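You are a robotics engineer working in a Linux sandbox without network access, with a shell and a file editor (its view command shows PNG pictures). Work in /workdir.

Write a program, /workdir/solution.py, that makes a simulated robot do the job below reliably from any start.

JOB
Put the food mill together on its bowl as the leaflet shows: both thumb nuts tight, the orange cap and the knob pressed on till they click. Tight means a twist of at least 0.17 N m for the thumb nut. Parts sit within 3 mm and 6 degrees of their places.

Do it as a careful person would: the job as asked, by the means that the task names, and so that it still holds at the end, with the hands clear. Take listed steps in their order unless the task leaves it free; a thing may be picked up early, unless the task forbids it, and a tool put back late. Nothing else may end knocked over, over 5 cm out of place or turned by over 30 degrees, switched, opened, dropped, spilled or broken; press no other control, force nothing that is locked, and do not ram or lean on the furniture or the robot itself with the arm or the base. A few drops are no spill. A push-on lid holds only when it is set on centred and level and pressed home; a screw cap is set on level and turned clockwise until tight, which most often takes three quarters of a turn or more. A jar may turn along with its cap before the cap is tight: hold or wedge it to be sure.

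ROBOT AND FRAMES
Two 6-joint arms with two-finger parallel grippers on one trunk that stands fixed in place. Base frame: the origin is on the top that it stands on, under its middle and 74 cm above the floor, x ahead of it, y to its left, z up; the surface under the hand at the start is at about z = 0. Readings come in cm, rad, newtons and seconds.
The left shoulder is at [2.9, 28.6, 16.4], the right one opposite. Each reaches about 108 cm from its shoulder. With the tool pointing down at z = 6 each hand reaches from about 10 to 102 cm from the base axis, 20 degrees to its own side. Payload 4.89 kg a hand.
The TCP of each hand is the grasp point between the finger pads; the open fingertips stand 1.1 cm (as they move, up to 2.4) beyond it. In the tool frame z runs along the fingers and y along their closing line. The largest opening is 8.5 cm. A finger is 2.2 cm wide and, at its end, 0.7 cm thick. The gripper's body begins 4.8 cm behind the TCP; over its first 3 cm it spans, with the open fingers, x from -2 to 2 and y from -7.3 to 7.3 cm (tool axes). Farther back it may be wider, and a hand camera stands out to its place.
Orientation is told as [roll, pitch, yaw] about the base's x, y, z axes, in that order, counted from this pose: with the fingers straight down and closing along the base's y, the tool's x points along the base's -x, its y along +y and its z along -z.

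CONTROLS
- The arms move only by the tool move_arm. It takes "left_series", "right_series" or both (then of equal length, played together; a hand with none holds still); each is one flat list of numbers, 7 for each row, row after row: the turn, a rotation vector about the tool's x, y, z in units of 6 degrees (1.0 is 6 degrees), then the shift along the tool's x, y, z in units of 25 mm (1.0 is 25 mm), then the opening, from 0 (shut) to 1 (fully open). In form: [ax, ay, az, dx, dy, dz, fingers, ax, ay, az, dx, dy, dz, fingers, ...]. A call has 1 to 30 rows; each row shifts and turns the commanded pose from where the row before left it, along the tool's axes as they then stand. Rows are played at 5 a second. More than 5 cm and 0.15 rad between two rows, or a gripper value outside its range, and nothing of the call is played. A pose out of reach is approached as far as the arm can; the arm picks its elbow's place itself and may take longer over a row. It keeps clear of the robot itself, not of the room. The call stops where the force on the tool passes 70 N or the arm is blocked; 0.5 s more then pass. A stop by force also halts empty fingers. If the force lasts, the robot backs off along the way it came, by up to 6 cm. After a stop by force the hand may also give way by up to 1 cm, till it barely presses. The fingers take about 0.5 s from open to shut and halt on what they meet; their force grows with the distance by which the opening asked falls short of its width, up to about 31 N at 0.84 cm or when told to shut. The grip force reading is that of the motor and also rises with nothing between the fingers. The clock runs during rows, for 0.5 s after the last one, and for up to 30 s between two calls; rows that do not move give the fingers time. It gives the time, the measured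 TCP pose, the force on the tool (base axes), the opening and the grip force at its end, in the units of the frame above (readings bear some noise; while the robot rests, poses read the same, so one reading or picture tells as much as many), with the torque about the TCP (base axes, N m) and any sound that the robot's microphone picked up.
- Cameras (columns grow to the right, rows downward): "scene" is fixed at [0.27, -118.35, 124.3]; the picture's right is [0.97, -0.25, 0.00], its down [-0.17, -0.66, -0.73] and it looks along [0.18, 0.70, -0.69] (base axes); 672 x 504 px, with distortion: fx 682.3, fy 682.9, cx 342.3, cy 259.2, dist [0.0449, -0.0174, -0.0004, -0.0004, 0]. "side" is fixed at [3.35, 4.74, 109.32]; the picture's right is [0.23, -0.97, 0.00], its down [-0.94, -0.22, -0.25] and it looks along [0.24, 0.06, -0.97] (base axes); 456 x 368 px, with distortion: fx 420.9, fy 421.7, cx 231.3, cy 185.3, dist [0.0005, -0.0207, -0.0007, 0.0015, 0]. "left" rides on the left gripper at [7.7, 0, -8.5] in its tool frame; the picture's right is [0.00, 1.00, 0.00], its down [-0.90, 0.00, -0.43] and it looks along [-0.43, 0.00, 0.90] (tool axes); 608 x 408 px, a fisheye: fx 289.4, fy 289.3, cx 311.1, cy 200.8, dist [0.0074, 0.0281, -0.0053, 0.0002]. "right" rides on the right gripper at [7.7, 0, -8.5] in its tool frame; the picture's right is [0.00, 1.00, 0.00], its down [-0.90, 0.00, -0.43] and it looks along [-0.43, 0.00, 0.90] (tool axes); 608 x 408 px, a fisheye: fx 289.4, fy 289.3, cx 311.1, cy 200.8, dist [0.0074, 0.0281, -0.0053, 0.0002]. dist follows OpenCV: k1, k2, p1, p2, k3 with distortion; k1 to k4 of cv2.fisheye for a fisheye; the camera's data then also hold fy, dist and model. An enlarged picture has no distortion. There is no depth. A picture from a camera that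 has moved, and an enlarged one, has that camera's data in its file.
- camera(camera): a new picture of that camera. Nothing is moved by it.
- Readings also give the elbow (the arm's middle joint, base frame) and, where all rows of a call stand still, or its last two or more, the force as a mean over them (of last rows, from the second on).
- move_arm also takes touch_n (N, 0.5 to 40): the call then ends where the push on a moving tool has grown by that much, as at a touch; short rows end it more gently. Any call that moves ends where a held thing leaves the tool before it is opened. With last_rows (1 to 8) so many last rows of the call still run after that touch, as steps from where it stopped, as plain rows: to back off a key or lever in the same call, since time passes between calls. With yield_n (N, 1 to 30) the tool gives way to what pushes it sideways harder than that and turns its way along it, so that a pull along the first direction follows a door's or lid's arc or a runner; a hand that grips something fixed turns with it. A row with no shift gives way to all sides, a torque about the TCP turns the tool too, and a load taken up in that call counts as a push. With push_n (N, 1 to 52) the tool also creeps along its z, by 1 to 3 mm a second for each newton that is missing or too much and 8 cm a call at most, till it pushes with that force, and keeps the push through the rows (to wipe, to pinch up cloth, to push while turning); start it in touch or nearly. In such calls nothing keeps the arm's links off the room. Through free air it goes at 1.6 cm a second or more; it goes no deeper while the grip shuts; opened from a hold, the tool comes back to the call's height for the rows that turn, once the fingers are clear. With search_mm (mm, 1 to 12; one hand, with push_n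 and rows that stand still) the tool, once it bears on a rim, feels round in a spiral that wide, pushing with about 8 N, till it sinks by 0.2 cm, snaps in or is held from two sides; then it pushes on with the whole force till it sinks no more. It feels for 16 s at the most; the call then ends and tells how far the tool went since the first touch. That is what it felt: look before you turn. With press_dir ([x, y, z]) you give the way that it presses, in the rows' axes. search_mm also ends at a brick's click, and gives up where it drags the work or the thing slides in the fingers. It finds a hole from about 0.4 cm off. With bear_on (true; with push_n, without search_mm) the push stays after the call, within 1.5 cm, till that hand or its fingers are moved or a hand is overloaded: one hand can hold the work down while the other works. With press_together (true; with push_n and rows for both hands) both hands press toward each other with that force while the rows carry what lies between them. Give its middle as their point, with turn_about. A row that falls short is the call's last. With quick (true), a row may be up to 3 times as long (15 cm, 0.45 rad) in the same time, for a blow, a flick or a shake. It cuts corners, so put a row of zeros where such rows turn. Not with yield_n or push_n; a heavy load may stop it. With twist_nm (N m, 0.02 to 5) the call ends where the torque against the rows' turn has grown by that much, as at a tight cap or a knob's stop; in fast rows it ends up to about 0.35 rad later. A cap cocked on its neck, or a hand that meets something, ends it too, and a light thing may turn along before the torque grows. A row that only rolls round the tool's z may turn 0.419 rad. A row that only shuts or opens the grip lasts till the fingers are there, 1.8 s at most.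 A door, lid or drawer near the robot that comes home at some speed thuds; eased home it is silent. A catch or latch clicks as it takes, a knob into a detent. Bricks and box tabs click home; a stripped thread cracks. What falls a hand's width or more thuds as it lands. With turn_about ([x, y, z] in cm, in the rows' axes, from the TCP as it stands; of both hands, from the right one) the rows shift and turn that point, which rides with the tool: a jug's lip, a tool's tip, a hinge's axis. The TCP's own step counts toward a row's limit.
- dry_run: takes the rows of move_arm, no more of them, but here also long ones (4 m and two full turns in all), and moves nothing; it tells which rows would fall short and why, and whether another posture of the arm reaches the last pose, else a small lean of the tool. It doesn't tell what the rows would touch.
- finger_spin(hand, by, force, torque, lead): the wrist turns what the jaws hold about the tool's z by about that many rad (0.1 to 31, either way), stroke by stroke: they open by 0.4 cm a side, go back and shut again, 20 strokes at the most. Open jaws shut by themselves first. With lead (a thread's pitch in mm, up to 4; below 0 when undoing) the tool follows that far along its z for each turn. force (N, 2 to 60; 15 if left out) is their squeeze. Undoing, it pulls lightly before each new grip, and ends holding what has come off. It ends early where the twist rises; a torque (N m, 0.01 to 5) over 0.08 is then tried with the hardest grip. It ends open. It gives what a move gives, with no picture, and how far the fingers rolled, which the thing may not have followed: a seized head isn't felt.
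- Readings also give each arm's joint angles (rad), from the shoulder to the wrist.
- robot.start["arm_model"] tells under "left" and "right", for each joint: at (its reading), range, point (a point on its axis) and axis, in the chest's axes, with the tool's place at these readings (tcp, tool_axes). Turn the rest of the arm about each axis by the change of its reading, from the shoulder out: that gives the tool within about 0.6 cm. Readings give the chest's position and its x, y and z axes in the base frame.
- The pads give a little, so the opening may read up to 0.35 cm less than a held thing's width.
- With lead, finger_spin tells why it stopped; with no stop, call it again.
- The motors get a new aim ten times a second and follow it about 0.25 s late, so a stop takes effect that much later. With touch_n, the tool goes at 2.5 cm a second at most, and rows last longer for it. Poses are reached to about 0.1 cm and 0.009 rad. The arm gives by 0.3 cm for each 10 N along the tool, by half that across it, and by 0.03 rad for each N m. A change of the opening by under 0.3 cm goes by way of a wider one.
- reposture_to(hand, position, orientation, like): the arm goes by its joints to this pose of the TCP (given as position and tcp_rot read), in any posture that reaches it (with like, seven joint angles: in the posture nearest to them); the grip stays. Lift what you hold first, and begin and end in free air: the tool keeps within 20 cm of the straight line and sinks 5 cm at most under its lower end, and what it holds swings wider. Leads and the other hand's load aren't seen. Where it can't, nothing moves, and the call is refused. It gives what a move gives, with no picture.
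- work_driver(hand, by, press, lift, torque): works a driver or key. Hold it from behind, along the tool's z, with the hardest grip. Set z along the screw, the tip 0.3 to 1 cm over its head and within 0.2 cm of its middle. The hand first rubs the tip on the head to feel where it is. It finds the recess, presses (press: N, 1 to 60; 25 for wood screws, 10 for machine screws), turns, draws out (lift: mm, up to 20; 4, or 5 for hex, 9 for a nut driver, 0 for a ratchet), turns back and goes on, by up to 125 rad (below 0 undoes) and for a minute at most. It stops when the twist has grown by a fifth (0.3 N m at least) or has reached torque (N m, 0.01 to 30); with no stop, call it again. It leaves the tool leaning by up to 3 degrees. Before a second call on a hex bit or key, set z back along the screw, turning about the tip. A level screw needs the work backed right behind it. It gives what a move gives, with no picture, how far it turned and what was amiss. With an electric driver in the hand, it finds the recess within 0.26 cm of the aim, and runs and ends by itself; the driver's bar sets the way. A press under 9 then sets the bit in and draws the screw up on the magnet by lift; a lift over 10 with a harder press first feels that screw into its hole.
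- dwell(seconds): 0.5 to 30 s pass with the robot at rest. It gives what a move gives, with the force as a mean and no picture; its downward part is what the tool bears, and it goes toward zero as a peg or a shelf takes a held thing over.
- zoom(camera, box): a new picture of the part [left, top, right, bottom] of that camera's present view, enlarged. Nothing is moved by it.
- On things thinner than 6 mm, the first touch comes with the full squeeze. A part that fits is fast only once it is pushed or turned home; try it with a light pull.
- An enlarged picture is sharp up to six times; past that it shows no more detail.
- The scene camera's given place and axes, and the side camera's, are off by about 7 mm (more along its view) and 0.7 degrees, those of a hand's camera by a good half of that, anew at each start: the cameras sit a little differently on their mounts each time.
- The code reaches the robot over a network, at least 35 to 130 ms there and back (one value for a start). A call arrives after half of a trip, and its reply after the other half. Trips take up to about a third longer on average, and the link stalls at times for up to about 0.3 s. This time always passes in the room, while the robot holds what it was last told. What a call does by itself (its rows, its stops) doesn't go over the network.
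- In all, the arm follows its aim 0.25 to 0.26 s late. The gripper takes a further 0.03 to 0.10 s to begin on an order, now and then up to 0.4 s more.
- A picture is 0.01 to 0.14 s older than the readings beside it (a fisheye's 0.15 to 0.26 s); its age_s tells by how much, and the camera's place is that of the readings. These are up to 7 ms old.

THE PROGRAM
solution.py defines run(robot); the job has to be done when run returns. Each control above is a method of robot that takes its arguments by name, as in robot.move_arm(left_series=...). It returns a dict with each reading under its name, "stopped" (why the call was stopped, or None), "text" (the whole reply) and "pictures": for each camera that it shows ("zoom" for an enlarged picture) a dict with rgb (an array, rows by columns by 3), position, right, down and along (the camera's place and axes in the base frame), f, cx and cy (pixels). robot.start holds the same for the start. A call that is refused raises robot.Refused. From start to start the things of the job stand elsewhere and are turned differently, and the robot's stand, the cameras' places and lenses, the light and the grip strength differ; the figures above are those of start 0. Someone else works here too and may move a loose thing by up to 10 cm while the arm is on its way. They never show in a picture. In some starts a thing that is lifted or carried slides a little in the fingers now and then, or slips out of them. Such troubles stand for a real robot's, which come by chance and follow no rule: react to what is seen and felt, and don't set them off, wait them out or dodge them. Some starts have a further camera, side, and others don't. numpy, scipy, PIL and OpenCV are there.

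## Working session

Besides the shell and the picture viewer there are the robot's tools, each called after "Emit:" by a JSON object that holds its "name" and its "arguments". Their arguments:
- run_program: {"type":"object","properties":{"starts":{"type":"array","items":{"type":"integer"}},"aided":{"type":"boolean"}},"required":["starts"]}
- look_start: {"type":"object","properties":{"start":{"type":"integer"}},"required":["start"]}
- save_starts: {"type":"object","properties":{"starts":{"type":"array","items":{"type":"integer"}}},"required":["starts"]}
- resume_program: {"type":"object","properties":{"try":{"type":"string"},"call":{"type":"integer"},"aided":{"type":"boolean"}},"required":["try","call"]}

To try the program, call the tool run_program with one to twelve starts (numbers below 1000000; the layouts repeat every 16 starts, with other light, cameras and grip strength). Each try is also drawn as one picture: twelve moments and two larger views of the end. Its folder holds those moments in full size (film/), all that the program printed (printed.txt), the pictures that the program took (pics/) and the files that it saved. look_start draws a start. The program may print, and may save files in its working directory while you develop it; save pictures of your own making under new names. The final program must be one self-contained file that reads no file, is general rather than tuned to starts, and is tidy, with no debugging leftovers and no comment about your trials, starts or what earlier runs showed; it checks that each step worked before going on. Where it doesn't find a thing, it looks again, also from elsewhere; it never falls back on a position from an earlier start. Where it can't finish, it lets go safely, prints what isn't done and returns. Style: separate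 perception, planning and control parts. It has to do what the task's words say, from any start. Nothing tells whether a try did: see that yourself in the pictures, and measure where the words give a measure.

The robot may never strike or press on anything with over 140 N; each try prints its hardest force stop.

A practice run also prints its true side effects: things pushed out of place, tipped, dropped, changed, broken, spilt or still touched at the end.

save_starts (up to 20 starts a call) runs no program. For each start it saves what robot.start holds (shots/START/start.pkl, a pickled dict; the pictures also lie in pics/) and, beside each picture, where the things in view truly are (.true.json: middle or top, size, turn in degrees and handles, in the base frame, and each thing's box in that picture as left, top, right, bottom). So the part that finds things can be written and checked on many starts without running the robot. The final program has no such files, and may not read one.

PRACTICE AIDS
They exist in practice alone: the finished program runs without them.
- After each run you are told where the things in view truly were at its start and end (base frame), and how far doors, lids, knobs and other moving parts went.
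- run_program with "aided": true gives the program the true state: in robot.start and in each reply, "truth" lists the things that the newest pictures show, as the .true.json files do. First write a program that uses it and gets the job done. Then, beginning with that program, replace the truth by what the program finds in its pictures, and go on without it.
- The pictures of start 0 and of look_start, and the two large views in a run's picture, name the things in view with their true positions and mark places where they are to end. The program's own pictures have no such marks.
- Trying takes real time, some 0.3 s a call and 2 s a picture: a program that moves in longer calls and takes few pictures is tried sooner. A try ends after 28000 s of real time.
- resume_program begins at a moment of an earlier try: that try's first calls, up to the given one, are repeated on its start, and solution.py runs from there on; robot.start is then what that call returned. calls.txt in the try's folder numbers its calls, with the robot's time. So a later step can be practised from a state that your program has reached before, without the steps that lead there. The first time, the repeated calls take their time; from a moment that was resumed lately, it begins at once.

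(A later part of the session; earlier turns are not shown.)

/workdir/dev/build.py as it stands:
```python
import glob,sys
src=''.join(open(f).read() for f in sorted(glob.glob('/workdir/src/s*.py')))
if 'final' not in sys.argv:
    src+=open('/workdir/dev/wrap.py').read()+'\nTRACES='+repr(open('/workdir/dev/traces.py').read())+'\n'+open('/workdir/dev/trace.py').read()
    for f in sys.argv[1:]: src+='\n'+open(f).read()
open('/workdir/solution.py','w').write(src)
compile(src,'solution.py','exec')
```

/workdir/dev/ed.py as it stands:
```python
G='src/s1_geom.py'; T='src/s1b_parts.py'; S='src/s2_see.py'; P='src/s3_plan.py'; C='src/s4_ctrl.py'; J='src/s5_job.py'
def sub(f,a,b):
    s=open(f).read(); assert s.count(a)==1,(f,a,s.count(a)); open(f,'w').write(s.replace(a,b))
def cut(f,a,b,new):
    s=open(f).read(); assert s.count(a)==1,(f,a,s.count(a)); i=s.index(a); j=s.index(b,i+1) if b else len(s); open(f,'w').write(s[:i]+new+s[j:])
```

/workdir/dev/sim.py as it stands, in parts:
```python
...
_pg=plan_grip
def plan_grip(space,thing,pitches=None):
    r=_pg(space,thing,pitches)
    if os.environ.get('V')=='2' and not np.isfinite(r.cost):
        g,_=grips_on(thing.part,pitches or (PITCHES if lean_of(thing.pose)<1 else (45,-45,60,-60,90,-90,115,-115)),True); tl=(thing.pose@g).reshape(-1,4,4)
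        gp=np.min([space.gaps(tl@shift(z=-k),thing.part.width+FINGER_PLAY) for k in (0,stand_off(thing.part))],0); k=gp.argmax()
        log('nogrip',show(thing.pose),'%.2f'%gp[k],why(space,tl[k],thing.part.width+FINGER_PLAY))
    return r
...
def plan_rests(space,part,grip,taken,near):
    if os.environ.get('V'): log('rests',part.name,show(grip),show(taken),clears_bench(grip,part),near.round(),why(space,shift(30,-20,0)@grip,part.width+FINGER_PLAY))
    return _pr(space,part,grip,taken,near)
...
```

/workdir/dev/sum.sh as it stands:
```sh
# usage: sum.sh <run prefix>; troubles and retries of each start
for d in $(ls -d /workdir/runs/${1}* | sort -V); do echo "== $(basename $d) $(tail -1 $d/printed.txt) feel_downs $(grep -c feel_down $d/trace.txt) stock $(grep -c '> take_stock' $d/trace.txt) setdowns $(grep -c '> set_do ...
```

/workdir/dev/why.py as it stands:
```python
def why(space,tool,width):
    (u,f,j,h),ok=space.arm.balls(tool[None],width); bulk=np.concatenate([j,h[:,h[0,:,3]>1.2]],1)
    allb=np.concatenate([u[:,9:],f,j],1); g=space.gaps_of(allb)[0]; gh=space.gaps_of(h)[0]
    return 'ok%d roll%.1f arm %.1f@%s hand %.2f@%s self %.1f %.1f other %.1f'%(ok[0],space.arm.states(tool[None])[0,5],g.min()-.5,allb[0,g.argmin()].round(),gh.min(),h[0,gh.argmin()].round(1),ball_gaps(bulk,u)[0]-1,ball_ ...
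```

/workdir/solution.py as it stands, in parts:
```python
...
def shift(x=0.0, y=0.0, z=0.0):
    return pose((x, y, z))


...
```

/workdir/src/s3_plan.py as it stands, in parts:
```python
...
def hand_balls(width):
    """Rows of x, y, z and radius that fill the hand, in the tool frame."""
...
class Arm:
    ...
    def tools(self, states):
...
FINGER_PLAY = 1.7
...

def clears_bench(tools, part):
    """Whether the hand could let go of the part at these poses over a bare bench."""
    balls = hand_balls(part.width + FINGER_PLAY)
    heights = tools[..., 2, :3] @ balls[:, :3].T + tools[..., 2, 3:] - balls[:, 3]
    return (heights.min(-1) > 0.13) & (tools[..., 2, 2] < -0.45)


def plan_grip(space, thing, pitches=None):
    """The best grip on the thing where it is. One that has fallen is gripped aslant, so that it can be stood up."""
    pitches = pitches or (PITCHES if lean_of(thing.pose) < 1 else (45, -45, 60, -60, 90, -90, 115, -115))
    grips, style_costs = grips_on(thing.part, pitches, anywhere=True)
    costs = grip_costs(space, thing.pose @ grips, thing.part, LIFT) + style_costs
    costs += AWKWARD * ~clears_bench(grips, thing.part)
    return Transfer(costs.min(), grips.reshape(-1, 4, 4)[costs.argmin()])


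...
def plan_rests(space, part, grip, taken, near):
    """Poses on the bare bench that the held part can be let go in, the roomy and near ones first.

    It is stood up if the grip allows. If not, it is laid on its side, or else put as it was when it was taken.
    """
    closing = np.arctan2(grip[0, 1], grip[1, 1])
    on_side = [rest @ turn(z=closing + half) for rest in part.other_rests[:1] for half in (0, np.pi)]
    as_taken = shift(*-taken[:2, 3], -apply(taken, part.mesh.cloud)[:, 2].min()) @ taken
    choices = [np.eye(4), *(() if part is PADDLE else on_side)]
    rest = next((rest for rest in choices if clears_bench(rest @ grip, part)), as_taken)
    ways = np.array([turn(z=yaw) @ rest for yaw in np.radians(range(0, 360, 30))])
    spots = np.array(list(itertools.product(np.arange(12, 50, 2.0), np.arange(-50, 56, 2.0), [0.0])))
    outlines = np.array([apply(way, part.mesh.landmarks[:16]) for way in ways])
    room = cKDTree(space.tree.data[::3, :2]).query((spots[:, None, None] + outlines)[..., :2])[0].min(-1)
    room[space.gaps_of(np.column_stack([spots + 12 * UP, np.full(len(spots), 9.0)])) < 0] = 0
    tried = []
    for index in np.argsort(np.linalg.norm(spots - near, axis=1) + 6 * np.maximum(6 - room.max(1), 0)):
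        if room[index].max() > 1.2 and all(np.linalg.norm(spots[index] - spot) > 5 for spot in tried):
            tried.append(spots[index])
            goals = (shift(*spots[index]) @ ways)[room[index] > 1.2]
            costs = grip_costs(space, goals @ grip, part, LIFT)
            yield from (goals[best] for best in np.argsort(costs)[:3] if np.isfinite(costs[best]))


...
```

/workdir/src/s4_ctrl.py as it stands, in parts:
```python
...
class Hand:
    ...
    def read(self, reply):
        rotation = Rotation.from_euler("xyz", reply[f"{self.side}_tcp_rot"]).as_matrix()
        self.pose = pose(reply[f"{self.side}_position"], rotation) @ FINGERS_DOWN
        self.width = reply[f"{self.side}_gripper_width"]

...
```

```bash
cd /workdir; cat > dev/q.py <<'EOF'
exec(open('dev/ed.py').read())
cut(P,"def clears_bench(tools, part):","def plan_grip(",'''def bench_gap(tools, part):
    """How far the hand would be above a bare bench when it lets go of the part at these poses."""
    balls = hand_balls(part.width + FINGER_PLAY)
    heights = tools[..., 2, :3] @ balls[:, :3].T + tools[..., 2, 3:] - balls[:, 3]
    return np.where(tools[..., 2, 2] < -0.45, heights.min(-1), -0.5)


''')
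sub(P,"AWKWARD * ~clears_bench(grips, thing.part)","AWKWARD * (bench_gap(grips, thing.part) < 0.1)")
sub(P,"    rest = next((rest for rest in choices if clears_bench(rest @ grip, part)), as_taken)\n","    rest = next((rest for rest in choices if bench_gap(rest @ grip, part) > -0.2), as_taken)\n    rest = shift(z=max(0.25 - bench_gap(rest @ grip, part), 0)) @ rest\n")
EOF
python3 dev/q.py; sed -i 's/clears_bench/bench_gap/' dev/sim.py; python3 dev/build.py; export OMP_NUM_THREADS=1; time (NL=12 python3 dev/sim.py 1 .15 .15 38 39 > /tmp/a.txt 2>&1 & NL=12 python3 dev/sim.py 1 .15 .15 36 40 > /tmp/b.txt 2>&1; wait); cat /tmp/a.txt /tmp/b.txt
```

```text
== 6/1 calls 788 pics 227 rows 2794 cpu 69 left 160
  moved bridge bar
  P: bridge bar: the fingers did not close on the bridge bar
  slip thumb nut 0
  P: thumb nut: the thumb nut slipped out of the fingers
  moved orange cap
  P: orange cap: the fingers did not close on the orange cap
  P: orange cap: the orange cap does not sit in its place
  P: orange cap: the fingers did not close on the orange cap
  P: orange cap: the fingers did not close on the orange cap
  P: orange cap: the fingers did not close on the orange cap
  P: orange cap: the fingers did not close on the orange cap
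  P: orange cap: the fingers did not close on the orange cap
  P: Not done: orange cap, knob.
== 7/1 calls 783 pics 221 rows 2916 cpu 63 left 180
  slip hopper 0
  P: hopper: the hopper slipped out of the fingers
  moved hopper
  slip bridge bar 0
  P: bridge bar: the bridge bar slipped out of the fingers
  moved bridge bar
  P: bridge bar: the fingers did not close on the bridge bar
  slow route 6
  moved thumb nut
  P: thumb nut: the fingers did not close on the thumb nut
  moved thumb nut
  P: thumb nut: the fingers did not close on the thumb nut
  P: The mill is assembled.
== 4/1 calls 432 pics 142 rows 1605 cpu 59 right -20
  bowl [23. 11.  4.]
  moved paddle
  P: paddle: the fingers did not close on the paddle
  slow route 4
  moved bridge bar
  P: bridge bar: the fingers did not close on the bridge bar
  P: bridge bar: it cannot be gripped
  P: bridge bar: it cannot be gripped
  P: bridge bar: it cannot be gripped
  P: bridge bar: it cannot be gripped
  P: bridge bar: it cannot be gripped
  P: bridge bar: it cannot be gripped
  P: Not done: bridge bar, thumb nut, thumb nut, crank, orange cap, knob.
== 8/1 calls 330 pics 110 rows 1217 cpu 39 right 0
  moved paddle
  P: paddle: the fingers did not close on the paddle
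  slip paddle 4
  P: paddle: the paddle slipped out of the fingers
  P: paddle: it cannot be gripped
  P: paddle: it cannot be gripped
  P: paddle: it cannot be gripped
  P: paddle: it cannot be gripped
  P: paddle: it cannot be gripped
  P: Stopped: gave up on the paddle.
  P: Not done: paddle, sleeve, bridge bar, thumb nut, thumb nut, crank, orange cap, knob.
  
real	2m12.492s
user	3m38.396s
sys	0m11.489s
```

Emit:
{"name": "run_program", "arguments": {"starts": [48,49,50,51,52,53,54,55,56,57,58,59], "aided": true}}

```text
start 48: the program ran to its end; ended at 1197 s after 595 calls; force stops 0; side effects: none; picture: runs/030_start48/film.png
truly, at the start (base frame, cm): puree bowl middle [27.5, 8.9, 3.5], turned 100.0 degrees; mill hopper middle [42.8, 44.4, 4.6], turned 131.0 degrees; sieve disc middle [35.6, 24.8, 1.7], turned -90.0 degrees; mill paddle middle [12.3, -10.9, 4.7], turned 161.0 degrees; spacer sleeve middle [25.8, -35.4, 1.8], turned -9.0 degrees; bridge bar middle [35.0, -18.0, 1.6], turned -90.0 degrees; mill crank middle [42.7, 1.8, 1.2], turned -59.0 degrees; thumb nut middle [50.6, -18.3, 0.8], turned 64.0 degrees; thumb nut middle [44.4, 12.8, 0.8], turned -160.0 degrees; shaft cap middle [30.6, -34.2, 0.8], turned 89.0 degrees; crank knob middle [26.9, -2.2, 1.7], turned 168.0 degrees; crank tray middle [38.0, -18.0, 1.2], turned -90.0 degrees; hopper tray middle [39.6, 33.7, 0.6], turned -90.0 degrees; food mill leaflet middle [62.5, 7.4, 13.3], turned -91.0 degrees
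truly, at the end (base frame, cm): puree bowl middle [27.5, 8.9, 3.5], turned 100.0 degrees; mill hopper middle [28.7, 12.1, 9.4], turned 159.0 degrees; sieve disc middle [27.6, 8.8, 6.9], turned -141.0 degrees; mill paddle middle [28.6, 8.4, 10.6], turned 159.0 degrees; spacer sleeve middle [27.5, 8.9, 10.4], turned 60.0 degrees; bridge bar middle [27.4, 8.9, 12.5], turned 160.0 degrees; mill crank middle [25.3, 9.7, 14.1], turned 159.0 degrees; thumb nut middle [34.7, 6.2, 13.6], turned 73.0 degrees; thumb nut middle [20.3, 11.6, 13.6], turned 158.0 degrees; shaft cap middle [27.5, 8.9, 15.2], turned 113.0 degrees; crank knob middle [23.1, 10.6, 15.6], turned 142.0 degrees; hopper tray middle [39.6, 33.7, 0.6], turned -90.0 degrees; crank tray middle [38.0, -18.0, 1.2], turned -90.0 degrees; folded yellow baby t-shirt middle [27.0, -65.5, 3.0], turned -89.0 degrees; folded yellow baby t-shirt middle [27.8, -65.2, 1.0], turned -91.0 degrees
The mill is assembled.
calls 596 pics 167 cpu 152 wall 2403 MB 351

start 49: the program ran to its end; ended at 1274 s after 648 calls; force stops 0; side effects: none; picture: runs/030_start49/film.png
truly, at the start (base frame, cm): puree bowl middle [22.8, 7.1, 3.5], turned -18.0 degrees; mill hopper middle [37.1, 39.5, 4.6], turned -95.0 degrees; sieve disc middle [32.4, 25.9, 1.7], turned -95.0 degrees; mill paddle middle [46.0, -32.5, 5.1], turned 11.0 degrees; spacer sleeve middle [40.4, -24.1, 2.2], turned -68.0 degrees; bridge bar middle [35.0, -23.0, 1.6], turned -90.0 degrees; mill crank middle [42.7, 4.0, 1.2], turned 179.0 degrees; thumb nut middle [20.5, -24.6, 0.8], turned 101.0 degrees; thumb nut middle [22.8, -10.4, 0.8], turned 26.0 degrees; shaft cap middle [47.3, -9.4, 0.8], turned -148.0 degrees; crank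 knob middle [19.5, -32.5, 1.7], turned -109.0 degrees; crank tray middle [38.0, -23.0, 1.2], turned -90.0 degrees; food mill leaflet middle [61.9, 1.5, 13.3], turned -92.0 degrees; hopper tray middle [37.1, 34.3, 0.6], turned -95.0 degrees
truly, at the end (base frame, cm): puree bowl middle [22.8, 7.1, 3.5], turned -18.0 degrees; mill hopper middle [23.9, 10.4, 9.4], turned 160.0 degrees; sieve disc middle [22.8, 7.2, 6.9], turned -145.0 degrees; mill paddle middle [23.9, 6.8, 10.6], turned 159.0 degrees; spacer sleeve middle [22.8, 7.3, 10.4], turned -16.0 degrees; bridge bar middle [22.7, 7.2, 12.5], turned 159.0 degrees; mill crank middle [20.6, 8.1, 14.1], turned 159.0 degrees; thumb nut middle [29.9, 4.5, 13.6], turned 116.0 degrees; thumb nut middle [15.5, 9.8, 13.6], turned 16.0 degrees; shaft cap middle [22.8, 7.2, 15.1], turned -49.0 degrees; crank knob middle [18.4, 8.9, 15.7], turned -84.0 degrees; hopper tray middle [37.1, 34.3, 0.6], turned -95.0 degrees; crank tray middle [37.1, -21.7, 1.2], turned -95.0 degrees; folded yellow baby t-shirt middle [27.0, -70.5, 3.0], turned -89.0 degrees; folded yellow baby t-shirt middle [27.8, -70.2, 1.0], turned -91.0 degrees
The mill is assembled.
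calls 649 pics 181 cpu 104 wall 2435 MB 351

start 50: the program ran to its end; ended at 1089 s after 513 calls; force stops 0; side effects: none; picture: runs/030_start50/film.png
truly, at the start (base frame, cm): puree bowl middle [30.5, 14.9, 3.5], turned -179.0 degrees; mill hopper middle [43.3, 51.5, 4.6], turned 159.0 degrees; sieve disc middle [35.6, 32.4, 1.7], turned -89.0 degrees; mill paddle middle [44.5, 1.1, 4.9], turned 95.0 degrees; spacer sleeve middle [41.5, -9.0, 2.2], turned -119.0 degrees; bridge bar middle [35.0, -13.0, 1.6], turned -90.0 degrees; mill crank middle [15.5, -0.5, 1.2], turned 171.0 degrees; thumb nut middle [45.9, 14.6, 0.8], turned 2.0 degrees; thumb nut middle [23.4, -3.5, 0.8], turned 180.0 degrees; shaft cap middle [25.5, -20.8, 0.8], turned 180.0 degrees; crank knob middle [50.3, -19.1, 1.7], turned -99.0 degrees; crank tray middle [38.0, -13.0, 1.2], turned -90.0 degrees; food mill leaflet middle [62.2, 7.8, 13.3], turned -90.0 degrees; hopper tray middle [39.5, 41.3, 0.6], turned -89.0 degrees
truly, at the end (base frame, cm): puree bowl middle [30.5, 14.9, 3.5], turned -179.0 degrees; mill hopper middle [29.3, 11.7, 9.4], turned -20.0 degrees; sieve disc middle [30.4, 14.9, 6.9], turned -124.0 degrees; mill paddle middle [29.3, 15.3, 10.6], turned -22.0 degrees; spacer sleeve middle [30.4, 14.8, 10.4], turned -92.0 degrees; bridge bar middle [30.4, 14.9, 12.5], turned -19.0 degrees; mill crank middle [32.6, 14.0, 14.1], turned -22.0 degrees; thumb nut middle [37.7, 12.3, 13.6], turned -7.0 degrees; thumb nut middle [23.2, 17.5, 13.6], turned 177.0 degrees; shaft cap middle [30.3, 14.9, 15.2], turned -126.0 degrees; crank knob middle [34.7, 13.1, 15.7], turned -59.0 degrees; hopper tray middle [39.5, 41.3, 0.6], turned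 -89.0 degrees; folded yellow baby t-shirt middle [27.0, -60.5, 3.0], turned -89.0 degrees; folded yellow baby t-shirt middle [27.8, -60.2, 1.0], turned -91.0 degrees; crank tray middle [38.2, -13.3, 1.2], turned -91.0 degrees; yellow baby t-shirt middle [6.2, -62.8, 3.1]
The mill is assembled.
calls 514 pics 139 cpu 126 wall 2223 MB 351

start 51: the program ran to its end; ended at 1420 s after 699 calls; force stops 0; side effects: mill knob is still touched; picture: runs/030_start51/film.png
truly, at the start (base frame, cm): puree bowl middle [27.5, 8.0, 3.5], turned -18.0 degrees; mill hopper middle [38.4, 44.4, 4.6], turned -95.0 degrees; sieve disc middle [33.5, 30.8, 1.7], turned -95.0 degrees; mill paddle middle [42.8, 7.5, 4.7], turned -51.0 degrees; spacer sleeve middle [43.9, -26.8, 2.2], turned -76.0 degrees; bridge bar middle [35.0, -18.0, 1.6], turned -90.0 degrees; mill crank middle [50.0, -20.0, 1.7], turned 5.0 degrees; thumb nut middle [12.7, -12.9, 0.8], turned -19.0 degrees; thumb nut middle [40.0, -9.3, 1.2], turned -119.0 degrees; shaft cap middle [47.3, -34.7, 0.8], turned -160.0 degrees; crank knob middle [22.7, -14.6, 1.7], turned -10.0 degrees; food mill leaflet middle [62.5, 7.4, 13.3], turned -91.0 degrees; crank tray middle [38.0, -18.0, 1.2], turned -90.0 degrees; hopper tray middle [38.3, 39.2, 0.6], turned -95.0 degrees
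truly, at the end (base frame, cm): puree bowl middle [28.7, 10.2, 3.5], turned -23.0 degrees; mill hopper middle [44.6, 4.0, 4.2], turned 81.0 degrees; sieve disc middle [41.3, 4.6, 1.7], turned 143.0 degrees; mill paddle middle [40.3, 4.3, 5.4], turned 14.0 degrees; spacer sleeve middle [41.4, 4.6, 5.2], turned -149.0 degrees; bridge bar middle [41.3, 4.6, 7.3], turned 81.0 degrees; mill crank middle [17.5, -4.0, 1.0], turned -166.0 degrees; thumb nut middle [40.0, -3.1, 8.4], turned -148.0 degrees; thumb nut middle [42.4, 12.1, 8.4], turned 152.0 degrees; shaft cap middle [18.7, -13.0, 0.9], turned -104.0 degrees; crank knob middle [17.9, 22.0, 3.4], turned -53.0 degrees; hopper tray middle [38.3, 39.2, 0.6], turned -95.0 degrees; crank tray middle [39.6, -18.6, 1.2], turned -94.0 degrees; folded yellow baby t-shirt middle [27.0, -65.5, 3.0], turned -89.0 degrees; folded yellow baby t-shirt middle [27.8, -65.2, 1.0], turned -91.0 degrees
Not done: knob.
calls 700 pics 184 cpu 132 wall 2639 MB 351

start 52: the program ran to its end; ended at 1172 s after 551 calls; force stops 0; side effects: none; picture: runs/030_start52/film.png
truly, at the start (base frame, cm): puree bowl middle [22.7, 10.1, 3.5], turned -87.0 degrees; mill hopper middle [37.8, 48.0, 4.6], turned -98.0 degrees; sieve disc middle [32.2, 34.6, 1.7], turned -98.0 degrees; mill paddle middle [17.3, -4.8, 4.7], turned -131.0 degrees; spacer sleeve middle [57.9, -13.0, 1.8], turned -19.0 degrees; bridge bar middle [35.0, -13.0, 1.6], turned -90.0 degrees; mill crank middle [21.5, -20.2, 1.2], turned 76.0 degrees; thumb nut middle [38.4, 18.6, 0.8], turned -91.0 degrees; thumb nut middle [28.6, 22.4, 0.8], turned 151.0 degrees; shaft cap middle [32.7, 8.8, 0.8], turned -154.0 degrees; crank knob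 middle [44.4, 10.3, 1.7], turned 40.0 degrees; crank tray middle [38.0, -13.0, 1.2], turned -90.0 degrees; hopper tray middle [37.4, 42.8, 0.6], turned -98.0 degrees; food mill leaflet middle [62.7, 14.0, 13.3], turned -88.0 degrees
truly, at the end (base frame, cm): puree bowl middle [22.8, 10.1, 3.5], turned -88.0 degrees; mill hopper middle [22.9, 6.5, 9.4], turned 0.0 degrees; sieve disc middle [22.8, 10.0, 6.9], turned -159.0 degrees; mill paddle middle [21.6, 10.0, 10.6], turned 0.0 degrees; spacer sleeve middle [22.8, 10.0, 10.4], turned 26.0 degrees; bridge bar middle [22.8, 9.9, 12.5], turned 0.0 degrees; mill crank middle [25.2, 9.9, 14.1], turned 0.0 degrees; thumb nut middle [30.6, 10.0, 13.6], turned -138.0 degrees; thumb nut middle [15.2, 10.0, 13.6], turned 153.0 degrees; shaft cap middle [22.8, 10.0, 15.2], turned -139.0 degrees; crank knob middle [27.5, 9.9, 15.6], turned 40.0 degrees; hopper tray middle [37.4, 42.8, 0.6], turned -98.0 degrees; folded yellow baby t-shirt middle [27.0, -60.5, 3.0], turned -89.0 degrees; folded yellow baby t-shirt middle [27.8, -60.2, 1.0], turned -91.0 degrees; crank tray middle [38.0, -13.0, 1.2], turned -90.0 degrees; yellow baby t-shirt middle [6.2, -62.8, 3.1]
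The mill is assembled.
calls 552 pics 151 cpu 144 wall 2476 MB 351

start 53: the program ran to its end; ended at 977 s after 464 calls; force stops 0; side effects: none; picture: runs/030_start53/film.png
truly, at the start (base frame, cm): puree bowl middle [22.4, 6.4, 3.5], turned 47.0 degrees; mill hopper middle [37.8, 41.7, 4.6], turned -90.0 degrees; sieve disc middle [34.4, 27.7, 1.7], turned -90.0 degrees; mill paddle middle [42.1, -32.1, 4.7], turned -166.0 degrees; spacer sleeve middle [43.7, -9.1, 2.2], turned 15.0 degrees; bridge bar middle [35.0, -18.0, 1.6], turned -90.0 degrees; mill crank middle [42.5, 13.5, 1.2], turned 157.0 degrees; thumb nut middle [21.0, -10.1, 0.8], turned 154.0 degrees; thumb nut middle [40.8, -14.1, 1.2], turned -28.0 degrees; shaft cap middle [22.7, -27.8, 0.8], turned -17.0 degrees; crank knob middle [30.7, -35.2, 1.7], turned -82.0 degrees; food mill leaflet middle [62.7, 7.0, 13.3], turned -91.0 degrees; hopper tray middle [38.3, 36.5, 0.6], turned -90.0 degrees; crank tray middle [38.0, -18.0, 1.2], turned -90.0 degrees
truly, at the end (base frame, cm): puree bowl middle [22.4, 6.4, 3.5], turned 46.0 degrees; mill hopper middle [23.3, 9.6, 9.4], turned 161.0 degrees; sieve disc middle [22.4, 6.3, 6.9], turned -138.0 degrees; mill paddle middle [23.4, 5.9, 10.6], turned 159.0 degrees; spacer sleeve middle [22.3, 6.4, 10.4], turned 40.0 degrees; bridge bar middle [22.2, 6.3, 12.5], turned 161.0 degrees; mill crank middle [20.0, 7.3, 14.1], turned 159.0 degrees; thumb nut middle [14.9, 8.8, 13.6], turned 157.0 degrees; thumb nut middle [29.5, 3.8, 13.6], turned -37.0 degrees; shaft cap middle [22.2, 6.4, 15.2], turned 38.0 degrees; crank knob middle [17.8, 8.1, 15.6], turned -40.0 degrees; hopper tray middle [38.3, 36.5, 0.6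], turned -90.0 degrees; crank tray middle [38.0, -18.0, 1.2], turned -90.0 degrees; folded yellow baby t-shirt middle [27.0, -65.5, 3.0], turned -89.0 degrees; folded yellow baby t-shirt middle [27.8, -65.2, 1.0], turned -91.0 degrees
The mill is assembled.
calls 465 pics 126 cpu 73 wall 2044 MB 351

start 54: the program ran to its end; ended at 1111 s after 529 calls; force stops 0; side effects: none; picture: runs/030_start54/film.png
truly, at the start (base frame, cm): puree bowl middle [37.8, 5.6, 3.5], turned -121.0 degrees; mill hopper middle [38.5, 38.1, 4.6], turned -90.0 degrees; sieve disc middle [34.8, 24.1, 1.7], turned -90.0 degrees; mill paddle middle [18.8, -22.6, 4.7], turned 143.0 degrees; spacer sleeve middle [40.0, -20.4, 2.2], turned 62.0 degrees; bridge bar middle [35.0, -23.0, 1.6], turned -90.0 degrees; mill crank middle [57.5, -25.8, 1.2], turned 174.0 degrees; thumb nut middle [25.9, 8.0, 0.8], turned -58.0 degrees; thumb nut middle [30.2, -7.5, 0.8], turned 39.0 degrees; shaft cap middle [36.3, -37.1, 0.8], turned 140.0 degrees; crank knob middle [30.9, -40.3, 1.7], turned 57.0 degrees; food mill leaflet middle [62.2, 6.7, 13.3], turned -89.0 degrees; crank tray middle [38.0, -23.0, 1.2], turned -90.0 degrees; hopper tray middle [38.8, 32.9, 0.6], turned -90.0 degrees
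truly, at the end (base frame, cm): puree bowl middle [37.9, 5.5, 3.5], turned -121.0 degrees; mill hopper middle [38.9, 8.6, 9.4], turned 160.0 degrees; sieve disc middle [37.9, 5.3, 6.9], turned -111.0 degrees; mill paddle middle [39.0, 4.9, 10.6], turned 161.0 degrees; spacer sleeve middle [37.8, 5.3, 10.4], turned 41.0 degrees; bridge bar middle [37.8, 5.4, 12.5], turned 161.0 degrees; mill crank middle [35.6, 6.1, 14.1], turned 161.0 degrees; thumb nut middle [45.0, 2.8, 13.6], turned -86.0 degrees; thumb nut middle [30.5, 8.0, 13.6], turned 12.0 degrees; shaft cap middle [37.8, 5.3, 15.2], turned -90.0 degrees; crank knob middle [33.4, 6.9, 15.6], turned 112.0 degrees; hopper tray middle [38.8, 32.9, 0.6], turned -90.0 degrees; crank tray middle [38.0, -23.0, 1.2], turned -90.0 degrees; folded yellow baby t-shirt middle [27.0, -70.5, 3.0], turned -89.0 degrees; folded yellow baby t-shirt middle [27.8, -70.2, 1.0], turned -91.0 degrees
The mill is assembled.
calls 530 pics 141 cpu 94 wall 2236 MB 351

start 55: the program ran to its end; ended at 426 s after 283 calls; force stops 0; side effects: mill nut1 is still touched; picture: runs/030_start55/film.png
truly, at the start (base frame, cm): puree bowl middle [27.0, 4.3, 3.5], turned -131.0 degrees; mill hopper middle [35.5, 42.7, 4.6], turned 154.0 degrees; sieve disc middle [33.8, 23.0, 1.7], turned -85.0 degrees; mill paddle middle [42.5, -16.3, 5.1], turned -90.0 degrees; spacer sleeve middle [51.9, -24.7, 1.8], turned 16.0 degrees; bridge bar middle [35.0, -23.0, 1.6], turned -90.0 degrees; mill crank middle [29.4, -40.4, 1.2], turned -32.0 degrees; thumb nut middle [19.7, -19.6, 0.8], turned 85.0 degrees; thumb nut middle [21.8, -9.4, 0.8], turned -140.0 degrees; shaft cap middle [23.5, -20.1, 0.8], turned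 -3.0 degrees; crank knob middle [40.1, -4.2, 1.7], turned 157.0 degrees; food mill leaflet middle [62.5, 2.1, 13.3], turned -91.0 degrees; crank tray middle [38.0, -23.0, 1.2], turned -90.0 degrees; hopper tray middle [37.0, 32.1, 0.6], turned -85.0 degrees
truly, at the end (base frame, cm): puree bowl middle [27.0, 4.3, 3.5], turned -131.0 degrees; mill hopper middle [26.8, 7.7, 9.4], turned -177.0 degrees; sieve disc middle [27.0, 4.1, 6.9], turned -113.0 degrees; mill paddle middle [28.2, 4.2, 10.6], turned -177.0 degrees; spacer sleeve middle [27.1, 4.1, 10.4], turned 63.0 degrees; bridge bar middle [27.0, 4.2, 12.5], turned -177.0 degrees; mill crank middle [29.4, -40.4, 1.2], turned -32.0 degrees; thumb nut middle [19.7, -19.6, 0.8], turned 85.0 degrees; thumb nut middle [27.0, -36.7, 28.3], turned 171.0 degrees; shaft cap middle [23.5, -20.1, 0.8], turned -3.0 degrees; crank knob middle [40.1, -4.2, 1.7], turned 157.0 degrees; hopper tray middle [37.0, 32.1, 0.6], turned -85.0 degrees; crank tray middle [38.1, -23.0, 1.2], turned -90.0 degrees; food mill leaflet middle [62.5, 2.1, 13.3], turned -91.0 degrees; folded yellow baby t-shirt middle [27.0, -70.5, 3.0], turned -89.0 degrees; folded yellow baby t-shirt middle [27.8, -70.2, 1.0], turned -91.0 degrees
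Not done: thumb nut, thumb nut, crank, orange cap, knob.
calls 284 pics 68 cpu 48 wall 784 MB 351

start 56: the program ran to its end; ended at 1548 s after 742 calls; force stops 1, the hardest at 75 N; side effects: none; picture: runs/030_start56/film.png
truly, at the start (base frame, cm): puree bowl middle [28.7, 13.7, 3.5], turned 146.0 degrees; mill hopper middle [33.3, 46.2, 4.6], turned -93.0 degrees; sieve disc middle [28.8, 32.5, 1.7], turned -93.0 degrees; mill paddle middle [41.7, -7.5, 5.1], turned 177.0 degrees; spacer sleeve middle [42.4, 6.4, 1.8], turned 47.0 degrees; bridge bar middle [30.0, -13.0, 1.6], turned -90.0 degrees; mill crank middle [16.7, -1.1, 1.2], turned -55.0 degrees; thumb nut middle [15.8, -13.1, 0.8], turned 127.0 degrees; thumb nut middle [45.3, -17.0, 0.8], turned -124.0 degrees; shaft cap middle [39.6, -19.7, 1.2], turned -58.0 degrees; crank knob middle [41.4, 14.5, 1.7], turned 135.0 degrees; hopper tray middle [33.4, 41.0, 0.6], turned -93.0 degrees; food mill leaflet middle [57.6, 10.9, 13.3], turned -90.0 degrees; crank tray middle [33.0, -13.0, 1.2], turned -90.0 degrees
truly, at the end (base frame, cm): puree bowl middle [28.3, 15.0, 3.5], turned 151.0 degrees; mill hopper middle [30.7, -0.7, 5.8], turned 37.0 degrees; sieve disc middle [28.6, 1.5, 2.8], turned -87.0 degrees; mill paddle middle [27.6, 1.7, 6.5], turned 32.0 degrees; spacer sleeve middle [28.6, 2.3, 6.2], turned 102.0 degrees; bridge bar middle [28.6, 2.6, 8.3], turned 36.0 degrees; mill crank middle [16.8, -1.0, 1.2], turned -54.0 degrees; thumb nut middle [34.7, 7.5, 8.2], turned -78.0 degrees; thumb nut middle [22.6, -1.7, 10.5], turned -97.0 degrees; shaft cap middle [40.4, -19.3, 1.2], turned -59.0 degrees; crank knob middle [41.4, 14.5, 1.7], turned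 135.0 degrees; hopper tray middle [33.4, 41.0, 0.6], turned -93.0 degrees; folded yellow baby t-shirt middle [22.0, -60.5, 3.0], turned -89.0 degrees; folded yellow baby t-shirt middle [22.8, -60.2, 1.0], turned -91.0 degrees; crank tray middle [34.5, -11.8, 1.2], turned -93.0 degrees
Not done: thumb nut, crank, orange cap, knob.
calls 743 pics 220 cpu 294 wall 2763 MB 351

start 57: the program ran to its end; ended at 1256 s after 603 calls; force stops 0; side effects: none; picture: runs/030_start57/film.png
truly, at the start (base frame, cm): puree bowl middle [26.2, 9.6, 3.5], turned -165.0 degrees; mill hopper middle [26.6, 39.1, 4.6], turned -90.0 degrees; sieve disc middle [23.1, 25.1, 1.7], turned -90.0 degrees; mill paddle middle [14.4, -16.4, 4.8], turned 166.0 degrees; spacer sleeve middle [27.5, -2.2, 1.8], turned 0.0 degrees; bridge bar middle [25.0, -18.0, 1.6], turned -90.0 degrees; mill crank middle [28.1, -35.4, 1.2], turned -173.0 degrees; thumb nut middle [33.7, -18.2, 1.2], turned 24.0 degrees; thumb nut middle [16.5, -1.7, 0.8], turned 58.0 degrees; shaft cap middle [34.3, -23.9, 1.2], turned 54.0 degrees; crank knob middle [15.3, -28.1, 1.7], turned 169.0 degrees; food mill leaflet middle [52.4, 3.1, 13.3], turned -88.0 degrees; crank tray middle [28.0, -18.0, 1.2], turned -90.0 degrees; hopper tray middle [27.0, 33.9, 0.6], turned -90.0 degrees
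truly, at the end (base frame, cm): puree bowl middle [26.2, 10.1, 3.5], turned -165.0 degrees; mill hopper middle [27.3, 7.0, 9.4], turned 22.0 degrees; sieve disc middle [25.9, 10.1, 6.9], turned -37.0 degrees; mill paddle middle [24.9, 9.7, 10.6], turned 23.0 degrees; spacer sleeve middle [26.0, 10.1, 10.4], turned 10.0 degrees; bridge bar middle [26.1, 10.2, 12.5], turned 22.0 degrees; mill crank middle [28.3, 11.1, 14.1], turned 23.0 degrees; thumb nut middle [18.9, 7.3, 13.6], turned 150.0 degrees; thumb nut middle [33.2, 13.0, 13.6], turned 81.0 degrees; shaft cap middle [26.1, 10.2, 15.2], turned 75.0 degrees; crank knob middle [30.5, 12.0, 15.5], turned -168.0 degrees; hopper tray middle [27.0, 33.9, 0.6], turned -90.0 degrees; crank tray middle [27.6, -18.1, 1.2], turned -91.0 degrees; folded yellow baby t-shirt middle [17.0, -65.5, 3.0], turned -89.0 degrees; folded yellow baby t-shirt middle [17.8, -65.2, 1.0], turned -91.0 degrees
The mill is assembled.
calls 604 pics 145 cpu 113 wall 2488 MB 351

start 58: the program ran to its end; ended at 1387 s after 706 calls; force stops 0; side effects: none; picture: runs/030_start58/film.png
truly, at the start (base frame, cm): puree bowl middle [23.7, 8.4, 3.5], turned -129.0 degrees; mill hopper middle [38.3, 40.1, 4.6], turned -88.0 degrees; sieve disc middle [35.2, 26.0, 1.7], turned -88.0 degrees; mill paddle middle [45.7, 1.8, 4.7], turned -173.0 degrees; spacer sleeve middle [48.4, 12.2, 1.8], turned -37.0 degrees; bridge bar middle [35.0, -18.0, 1.6], turned -90.0 degrees; mill crank middle [19.0, -24.0, 1.2], turned -118.0 degrees; thumb nut middle [25.8, -14.8, 0.8], turned -19.0 degrees; thumb nut middle [24.5, -3.1, 0.8], turned -9.0 degrees; shaft cap middle [45.4, -8.4, 1.2], turned -38.0 degrees; crank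 knob middle [20.5, -30.5, 1.7], turned 175.0 degrees; food mill leaflet middle [62.9, 15.2, 13.3], turned -90.0 degrees; crank tray middle [38.0, -18.0, 1.2], turned -90.0 degrees; hopper tray middle [38.9, 35.0, 0.6], turned -88.0 degrees
truly, at the end (base frame, cm): puree bowl middle [23.5, 8.4, 3.5], turned -130.0 degrees; mill hopper middle [24.7, 11.7, 9.4], turned 160.0 degrees; sieve disc middle [23.6, 8.4, 6.9], turned -122.0 degrees; mill paddle middle [24.7, 8.0, 10.6], turned 157.0 degrees; spacer sleeve middle [23.6, 8.4, 10.4], turned -60.0 degrees; bridge bar middle [23.5, 8.5, 12.5], turned 160.0 degrees; mill crank middle [21.4, 9.4, 14.1], turned 157.0 degrees; thumb nut middle [30.7, 5.8, 13.6], turned -118.0 degrees; thumb nut middle [16.3, 11.1, 13.6], turned -37.0 degrees; shaft cap middle [23.6, 8.5, 15.2], turned -10.0 degrees; crank knob middle [19.2, 10.3, 15.6], turned 168.0 degrees; hopper tray middle [38.9, 35.0, 0.6], turned -88.0 degrees; crank tray middle [33.9, -18.5, 1.2], turned -99.0 degrees; folded yellow baby t-shirt middle [27.0, -65.5, 3.0], turned -89.0 degrees; folded yellow baby t-shirt middle [27.8, -65.2, 1.0], turned -91.0 degrees
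The mill is assembled.
calls 707 pics 187 cpu 131 wall 2594 MB 351

start 59: the program ran to its end; ended at 1042 s after 466 calls; force stops 0; side effects: none; picture: runs/030_start59/film.png
truly, at the start (base frame, cm): puree bowl middle [24.5, 3.1, 3.5], turned -81.0 degrees; mill hopper middle [36.4, 39.5, 4.6], turned 165.0 degrees; sieve disc middle [30.6, 18.6, 1.7], turned -88.0 degrees; mill paddle middle [37.5, -16.3, 5.1], turned -90.0 degrees; spacer sleeve middle [29.5, -7.0, 1.8], turned -116.0 degrees; bridge bar middle [30.0, -23.0, 1.6], turned -90.0 degrees; mill crank middle [43.2, -40.3, 1.2], turned -75.0 degrees; thumb nut middle [38.9, 3.9, 0.8], turned 49.0 degrees; thumb nut middle [15.2, -16.6, 0.8], turned -43.0 degrees; shaft cap middle [20.6, -16.2, 0.8], turned 176.0 degrees; crank knob middle [37.7, -28.1, 2.1], turned 95.0 degrees; food mill leaflet middle [57.9, 1.5, 13.3], turned -90.0 degrees; crank tray middle [33.0, -23.0, 1.2], turned -90.0 degrees; hopper tray middle [34.3, 27.5, 0.6], turned -88.0 degrees
truly, at the end (base frame, cm): puree bowl middle [24.6, 3.0, 3.5], turned -81.0 degrees; mill hopper middle [25.8, 6.3, 9.4], turned 161.0 degrees; sieve disc middle [24.8, 3.0, 6.9], turned -167.0 degrees; mill paddle middle [25.9, 2.6, 10.6], turned 161.0 degrees; spacer sleeve middle [24.8, 3.1, 10.4], turned -120.0 degrees; bridge bar middle [24.7, 3.0, 12.5], turned 161.0 degrees; mill crank middle [22.5, 3.8, 14.1], turned 161.0 degrees; thumb nut middle [32.0, 0.6, 13.6], turned -11.0 degrees; thumb nut middle [17.4, 5.5, 13.6], turned -55.0 degrees; shaft cap middle [24.8, 3.1, 15.2], turned -126.0 degrees; crank knob middle [20.3, 4.6, 15.6], turned 167.0 degrees; hopper tray middle [34.3, 27.5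, 0.6], turned -88.0 degrees; crank tray middle [33.0, -23.0, 1.2], turned -90.0 degrees; folded yellow baby t-shirt middle [22.0, -70.5, 3.0], turned -89.0 degrees; folded yellow baby t-shirt middle [22.8, -70.2, 1.0], turned -91.0 degrees
The mill is assembled.
calls 467 pics 126 cpu 89 wall 2178 MB 351
```

```bash
cd /workdir; N=12 W=170 bash dev/sum.sh 030
```

```text
== 030_start48 calls 596 pics 167 cpu 152 wall 2403 MB 351 feel_downs 13 stock 3 setdowns 1 left 160 
#137 t240 PRINT paddle: the paddle slipped out of the fingers
#480 t1057 PRINT orange cap: the orange cap is no longer where it was
#595 t1197 PRINT The mill is assembled.
== 030_start49 calls 649 pics 181 cpu 104 wall 2435 MB 351 feel_downs 14 stock 5 setdowns 1 left 160 
#418 t941 PRINT orange cap: the orange cap slipped out of the fingers
#491 t1056 PRINT knob: the right arm fell short
#530 t1112 PRINT knob: the right arm fell short
#569 t1169 PRINT knob: the right arm fell short
#648 t1274 PRINT The mill is assembled.
== 030_start50 calls 514 pics 139 cpu 126 wall 2223 MB 351 feel_downs 12 stock 2 setdowns 0 right -20 
#300 t622 PRINT thumb nut: the thumb nut is no longer where it was
#513 t1089 PRINT The mill is assembled.
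== 030_start51 calls 700 pics 184 cpu 132 wall 2639 MB 351 feel_downs 23 stock 5 setdowns 9 left 160 
#256 t416 PRINT thumb nut: the thumb nut is no longer where it was
#500 t1065 PRINT knob: the knob does not sit in its place
#553 t1136 PRINT knob: the mill is not where it was
#554 t1144 HEARD pop
#556 t1148 HEARD pop
#556 t1148 feel_down(3.30) -> True z5.53 F[-1.6 -0.1  0.1] [19.87 -6.09 2.68] lean(-0.5 -0.2) yaw -119.7 snap snap pop pop
#601 t1227 feel_down(3.30) -> True z3.08 F[ 0.7 -0.5  1. ] [18.02 -7.97 1.26] lean(49.5 28.8) yaw 121.3 snap snap pop pop
#615 t1248 PRINT knob: the fingers met something on the way to the knob
#659 t1326 feel_down(3.30) -> True z3.07 F[-0.2 -0.1  1.9] [20.23 -7.99 0.11] lean(0.2 0.2) yaw 150.5 snap snap pop pop
#686 t1374 PRINT knob: the mill is not where it was
#688 t1381 PRINT knob: the left arm fell short
#690 t1385 PRINT knob: the left arm fell short
== 030_start52 calls 552 pics 151 cpu 144 wall 2476 MB 351 feel_downs 15 stock 3 setdowns 4 right 0 
#164 t287 PRINT sleeve: the sleeve is no longer where it was
#384 t915 PRINT crank: the right arm fell short
#387 t922 PRINT crank: the right arm fell short
#390 t934 PRINT crank: the right arm fell short
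#551 t1172 PRINT The mill is assembled.
== 030_start53 calls 465 pics 126 cpu 73 wall 2044 MB 351 feel_downs 12 stock 1 setdowns 0 left 160 
#464 t977 PRINT The mill is assembled.
== 030_start54 calls 530 pics 141 cpu 94 wall 2236 MB 351 feel_downs 16 stock 2 setdowns 1 left 160 
#162 t279 PRINT sleeve: the sleeve is no longer where it was
#529 t1111 PRINT The mill is assembled.
== 030_start55 calls 284 pics 68 cpu 48 wall 784 MB 351 feel_downs 8 stock 1 setdowns 0 left 180 
#265 t408 PRINT thumb nut: the left arm fell short
#267 t410 PRINT thumb nut: the left arm fell short
#269 t412 PRINT thumb nut: the left arm fell short
#271 t414 PRINT thumb nut: the left arm fell short
#273 t416 PRINT thumb nut: the left arm fell short
#275 t418 PRINT thumb nut: the left arm fell short
#277 t420 PRINT thumb nut: the left arm fell short
#277 t420 PRINT Stopped: gave up on the thumb nut.
#279 t422 PRINT While letting go: the left arm fell short.
#281 t424 PRINT While letting go: the left arm fell short.
#283 t426 PRINT While letting go: the left arm fell short.
#283 t426 PRINT Not done: thumb nut, thumb nut, crank, orange cap, knob.
== 030_start56 calls 743 pics 220 cpu 294 wall 2763 MB 351 feel_downs 10 stock 9 setdowns 3 right 0 right -20 
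#67 t128 PRINT hopper: the left arm fell short
#142 t276 PRINT sieve disc: the sieve disc slipped out of the fingers
#143 t277 PRINT sieve disc: the left arm was stopped: stopped in row 2 (left hand): the held thing left the tool; the commanded pose is now the measured one
#232 t434 PRINT paddle: it has slid too far in the fingers
#445 t926 PRINT thumb nut: the fingers met something on the way to the thumb nut
#542 t1238 PRINT thumb nut: the thumb nut does not sit in its place
#587 t1302 PRINT thumb nut: the mill is not where it was
#589 t1310 PRINT thumb nut: the thumb nut slipped out of the fingers
#674 t1447 PRINT thumb nut: the mill is not where it was
#708 t1496 PRINT thumb nut: the mill is not where it was
#741 t1544 PRINT thumb nut: the mill is not where it was
#741 t1544 PRINT Stopped: gave up on the thumb nut.
== 030_start57 calls 604 pics 145 cpu 113 wall 2488 MB 351 feel_downs 25 stock 2 setdowns 2 right 20 
#137 t230 PRINT sieve disc: the left arm fell short
#603 t1256 PRINT The mill is assembled.
== 030_start58 calls 707 pics 187 cpu 131 wall 2594 MB 351 feel_downs 19 stock 5 setdowns 3 left 160 
#371 t880 PRINT crank: the fingers met something on the way to the crank
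#410 t935 PRINT crank: the right arm fell short
#449 t995 PRINT crank: the right arm fell short
#488 t1055 PRINT crank: the right arm fell short
#706 t1387 PRINT The mill is assembled.
== 030_start59 calls 467 pics 126 cpu 89 wall 2178 MB 351 feel_downs 12 stock 1 setdowns 0 left 160 
#466 t1042 PRINT The mill is assembled.
```

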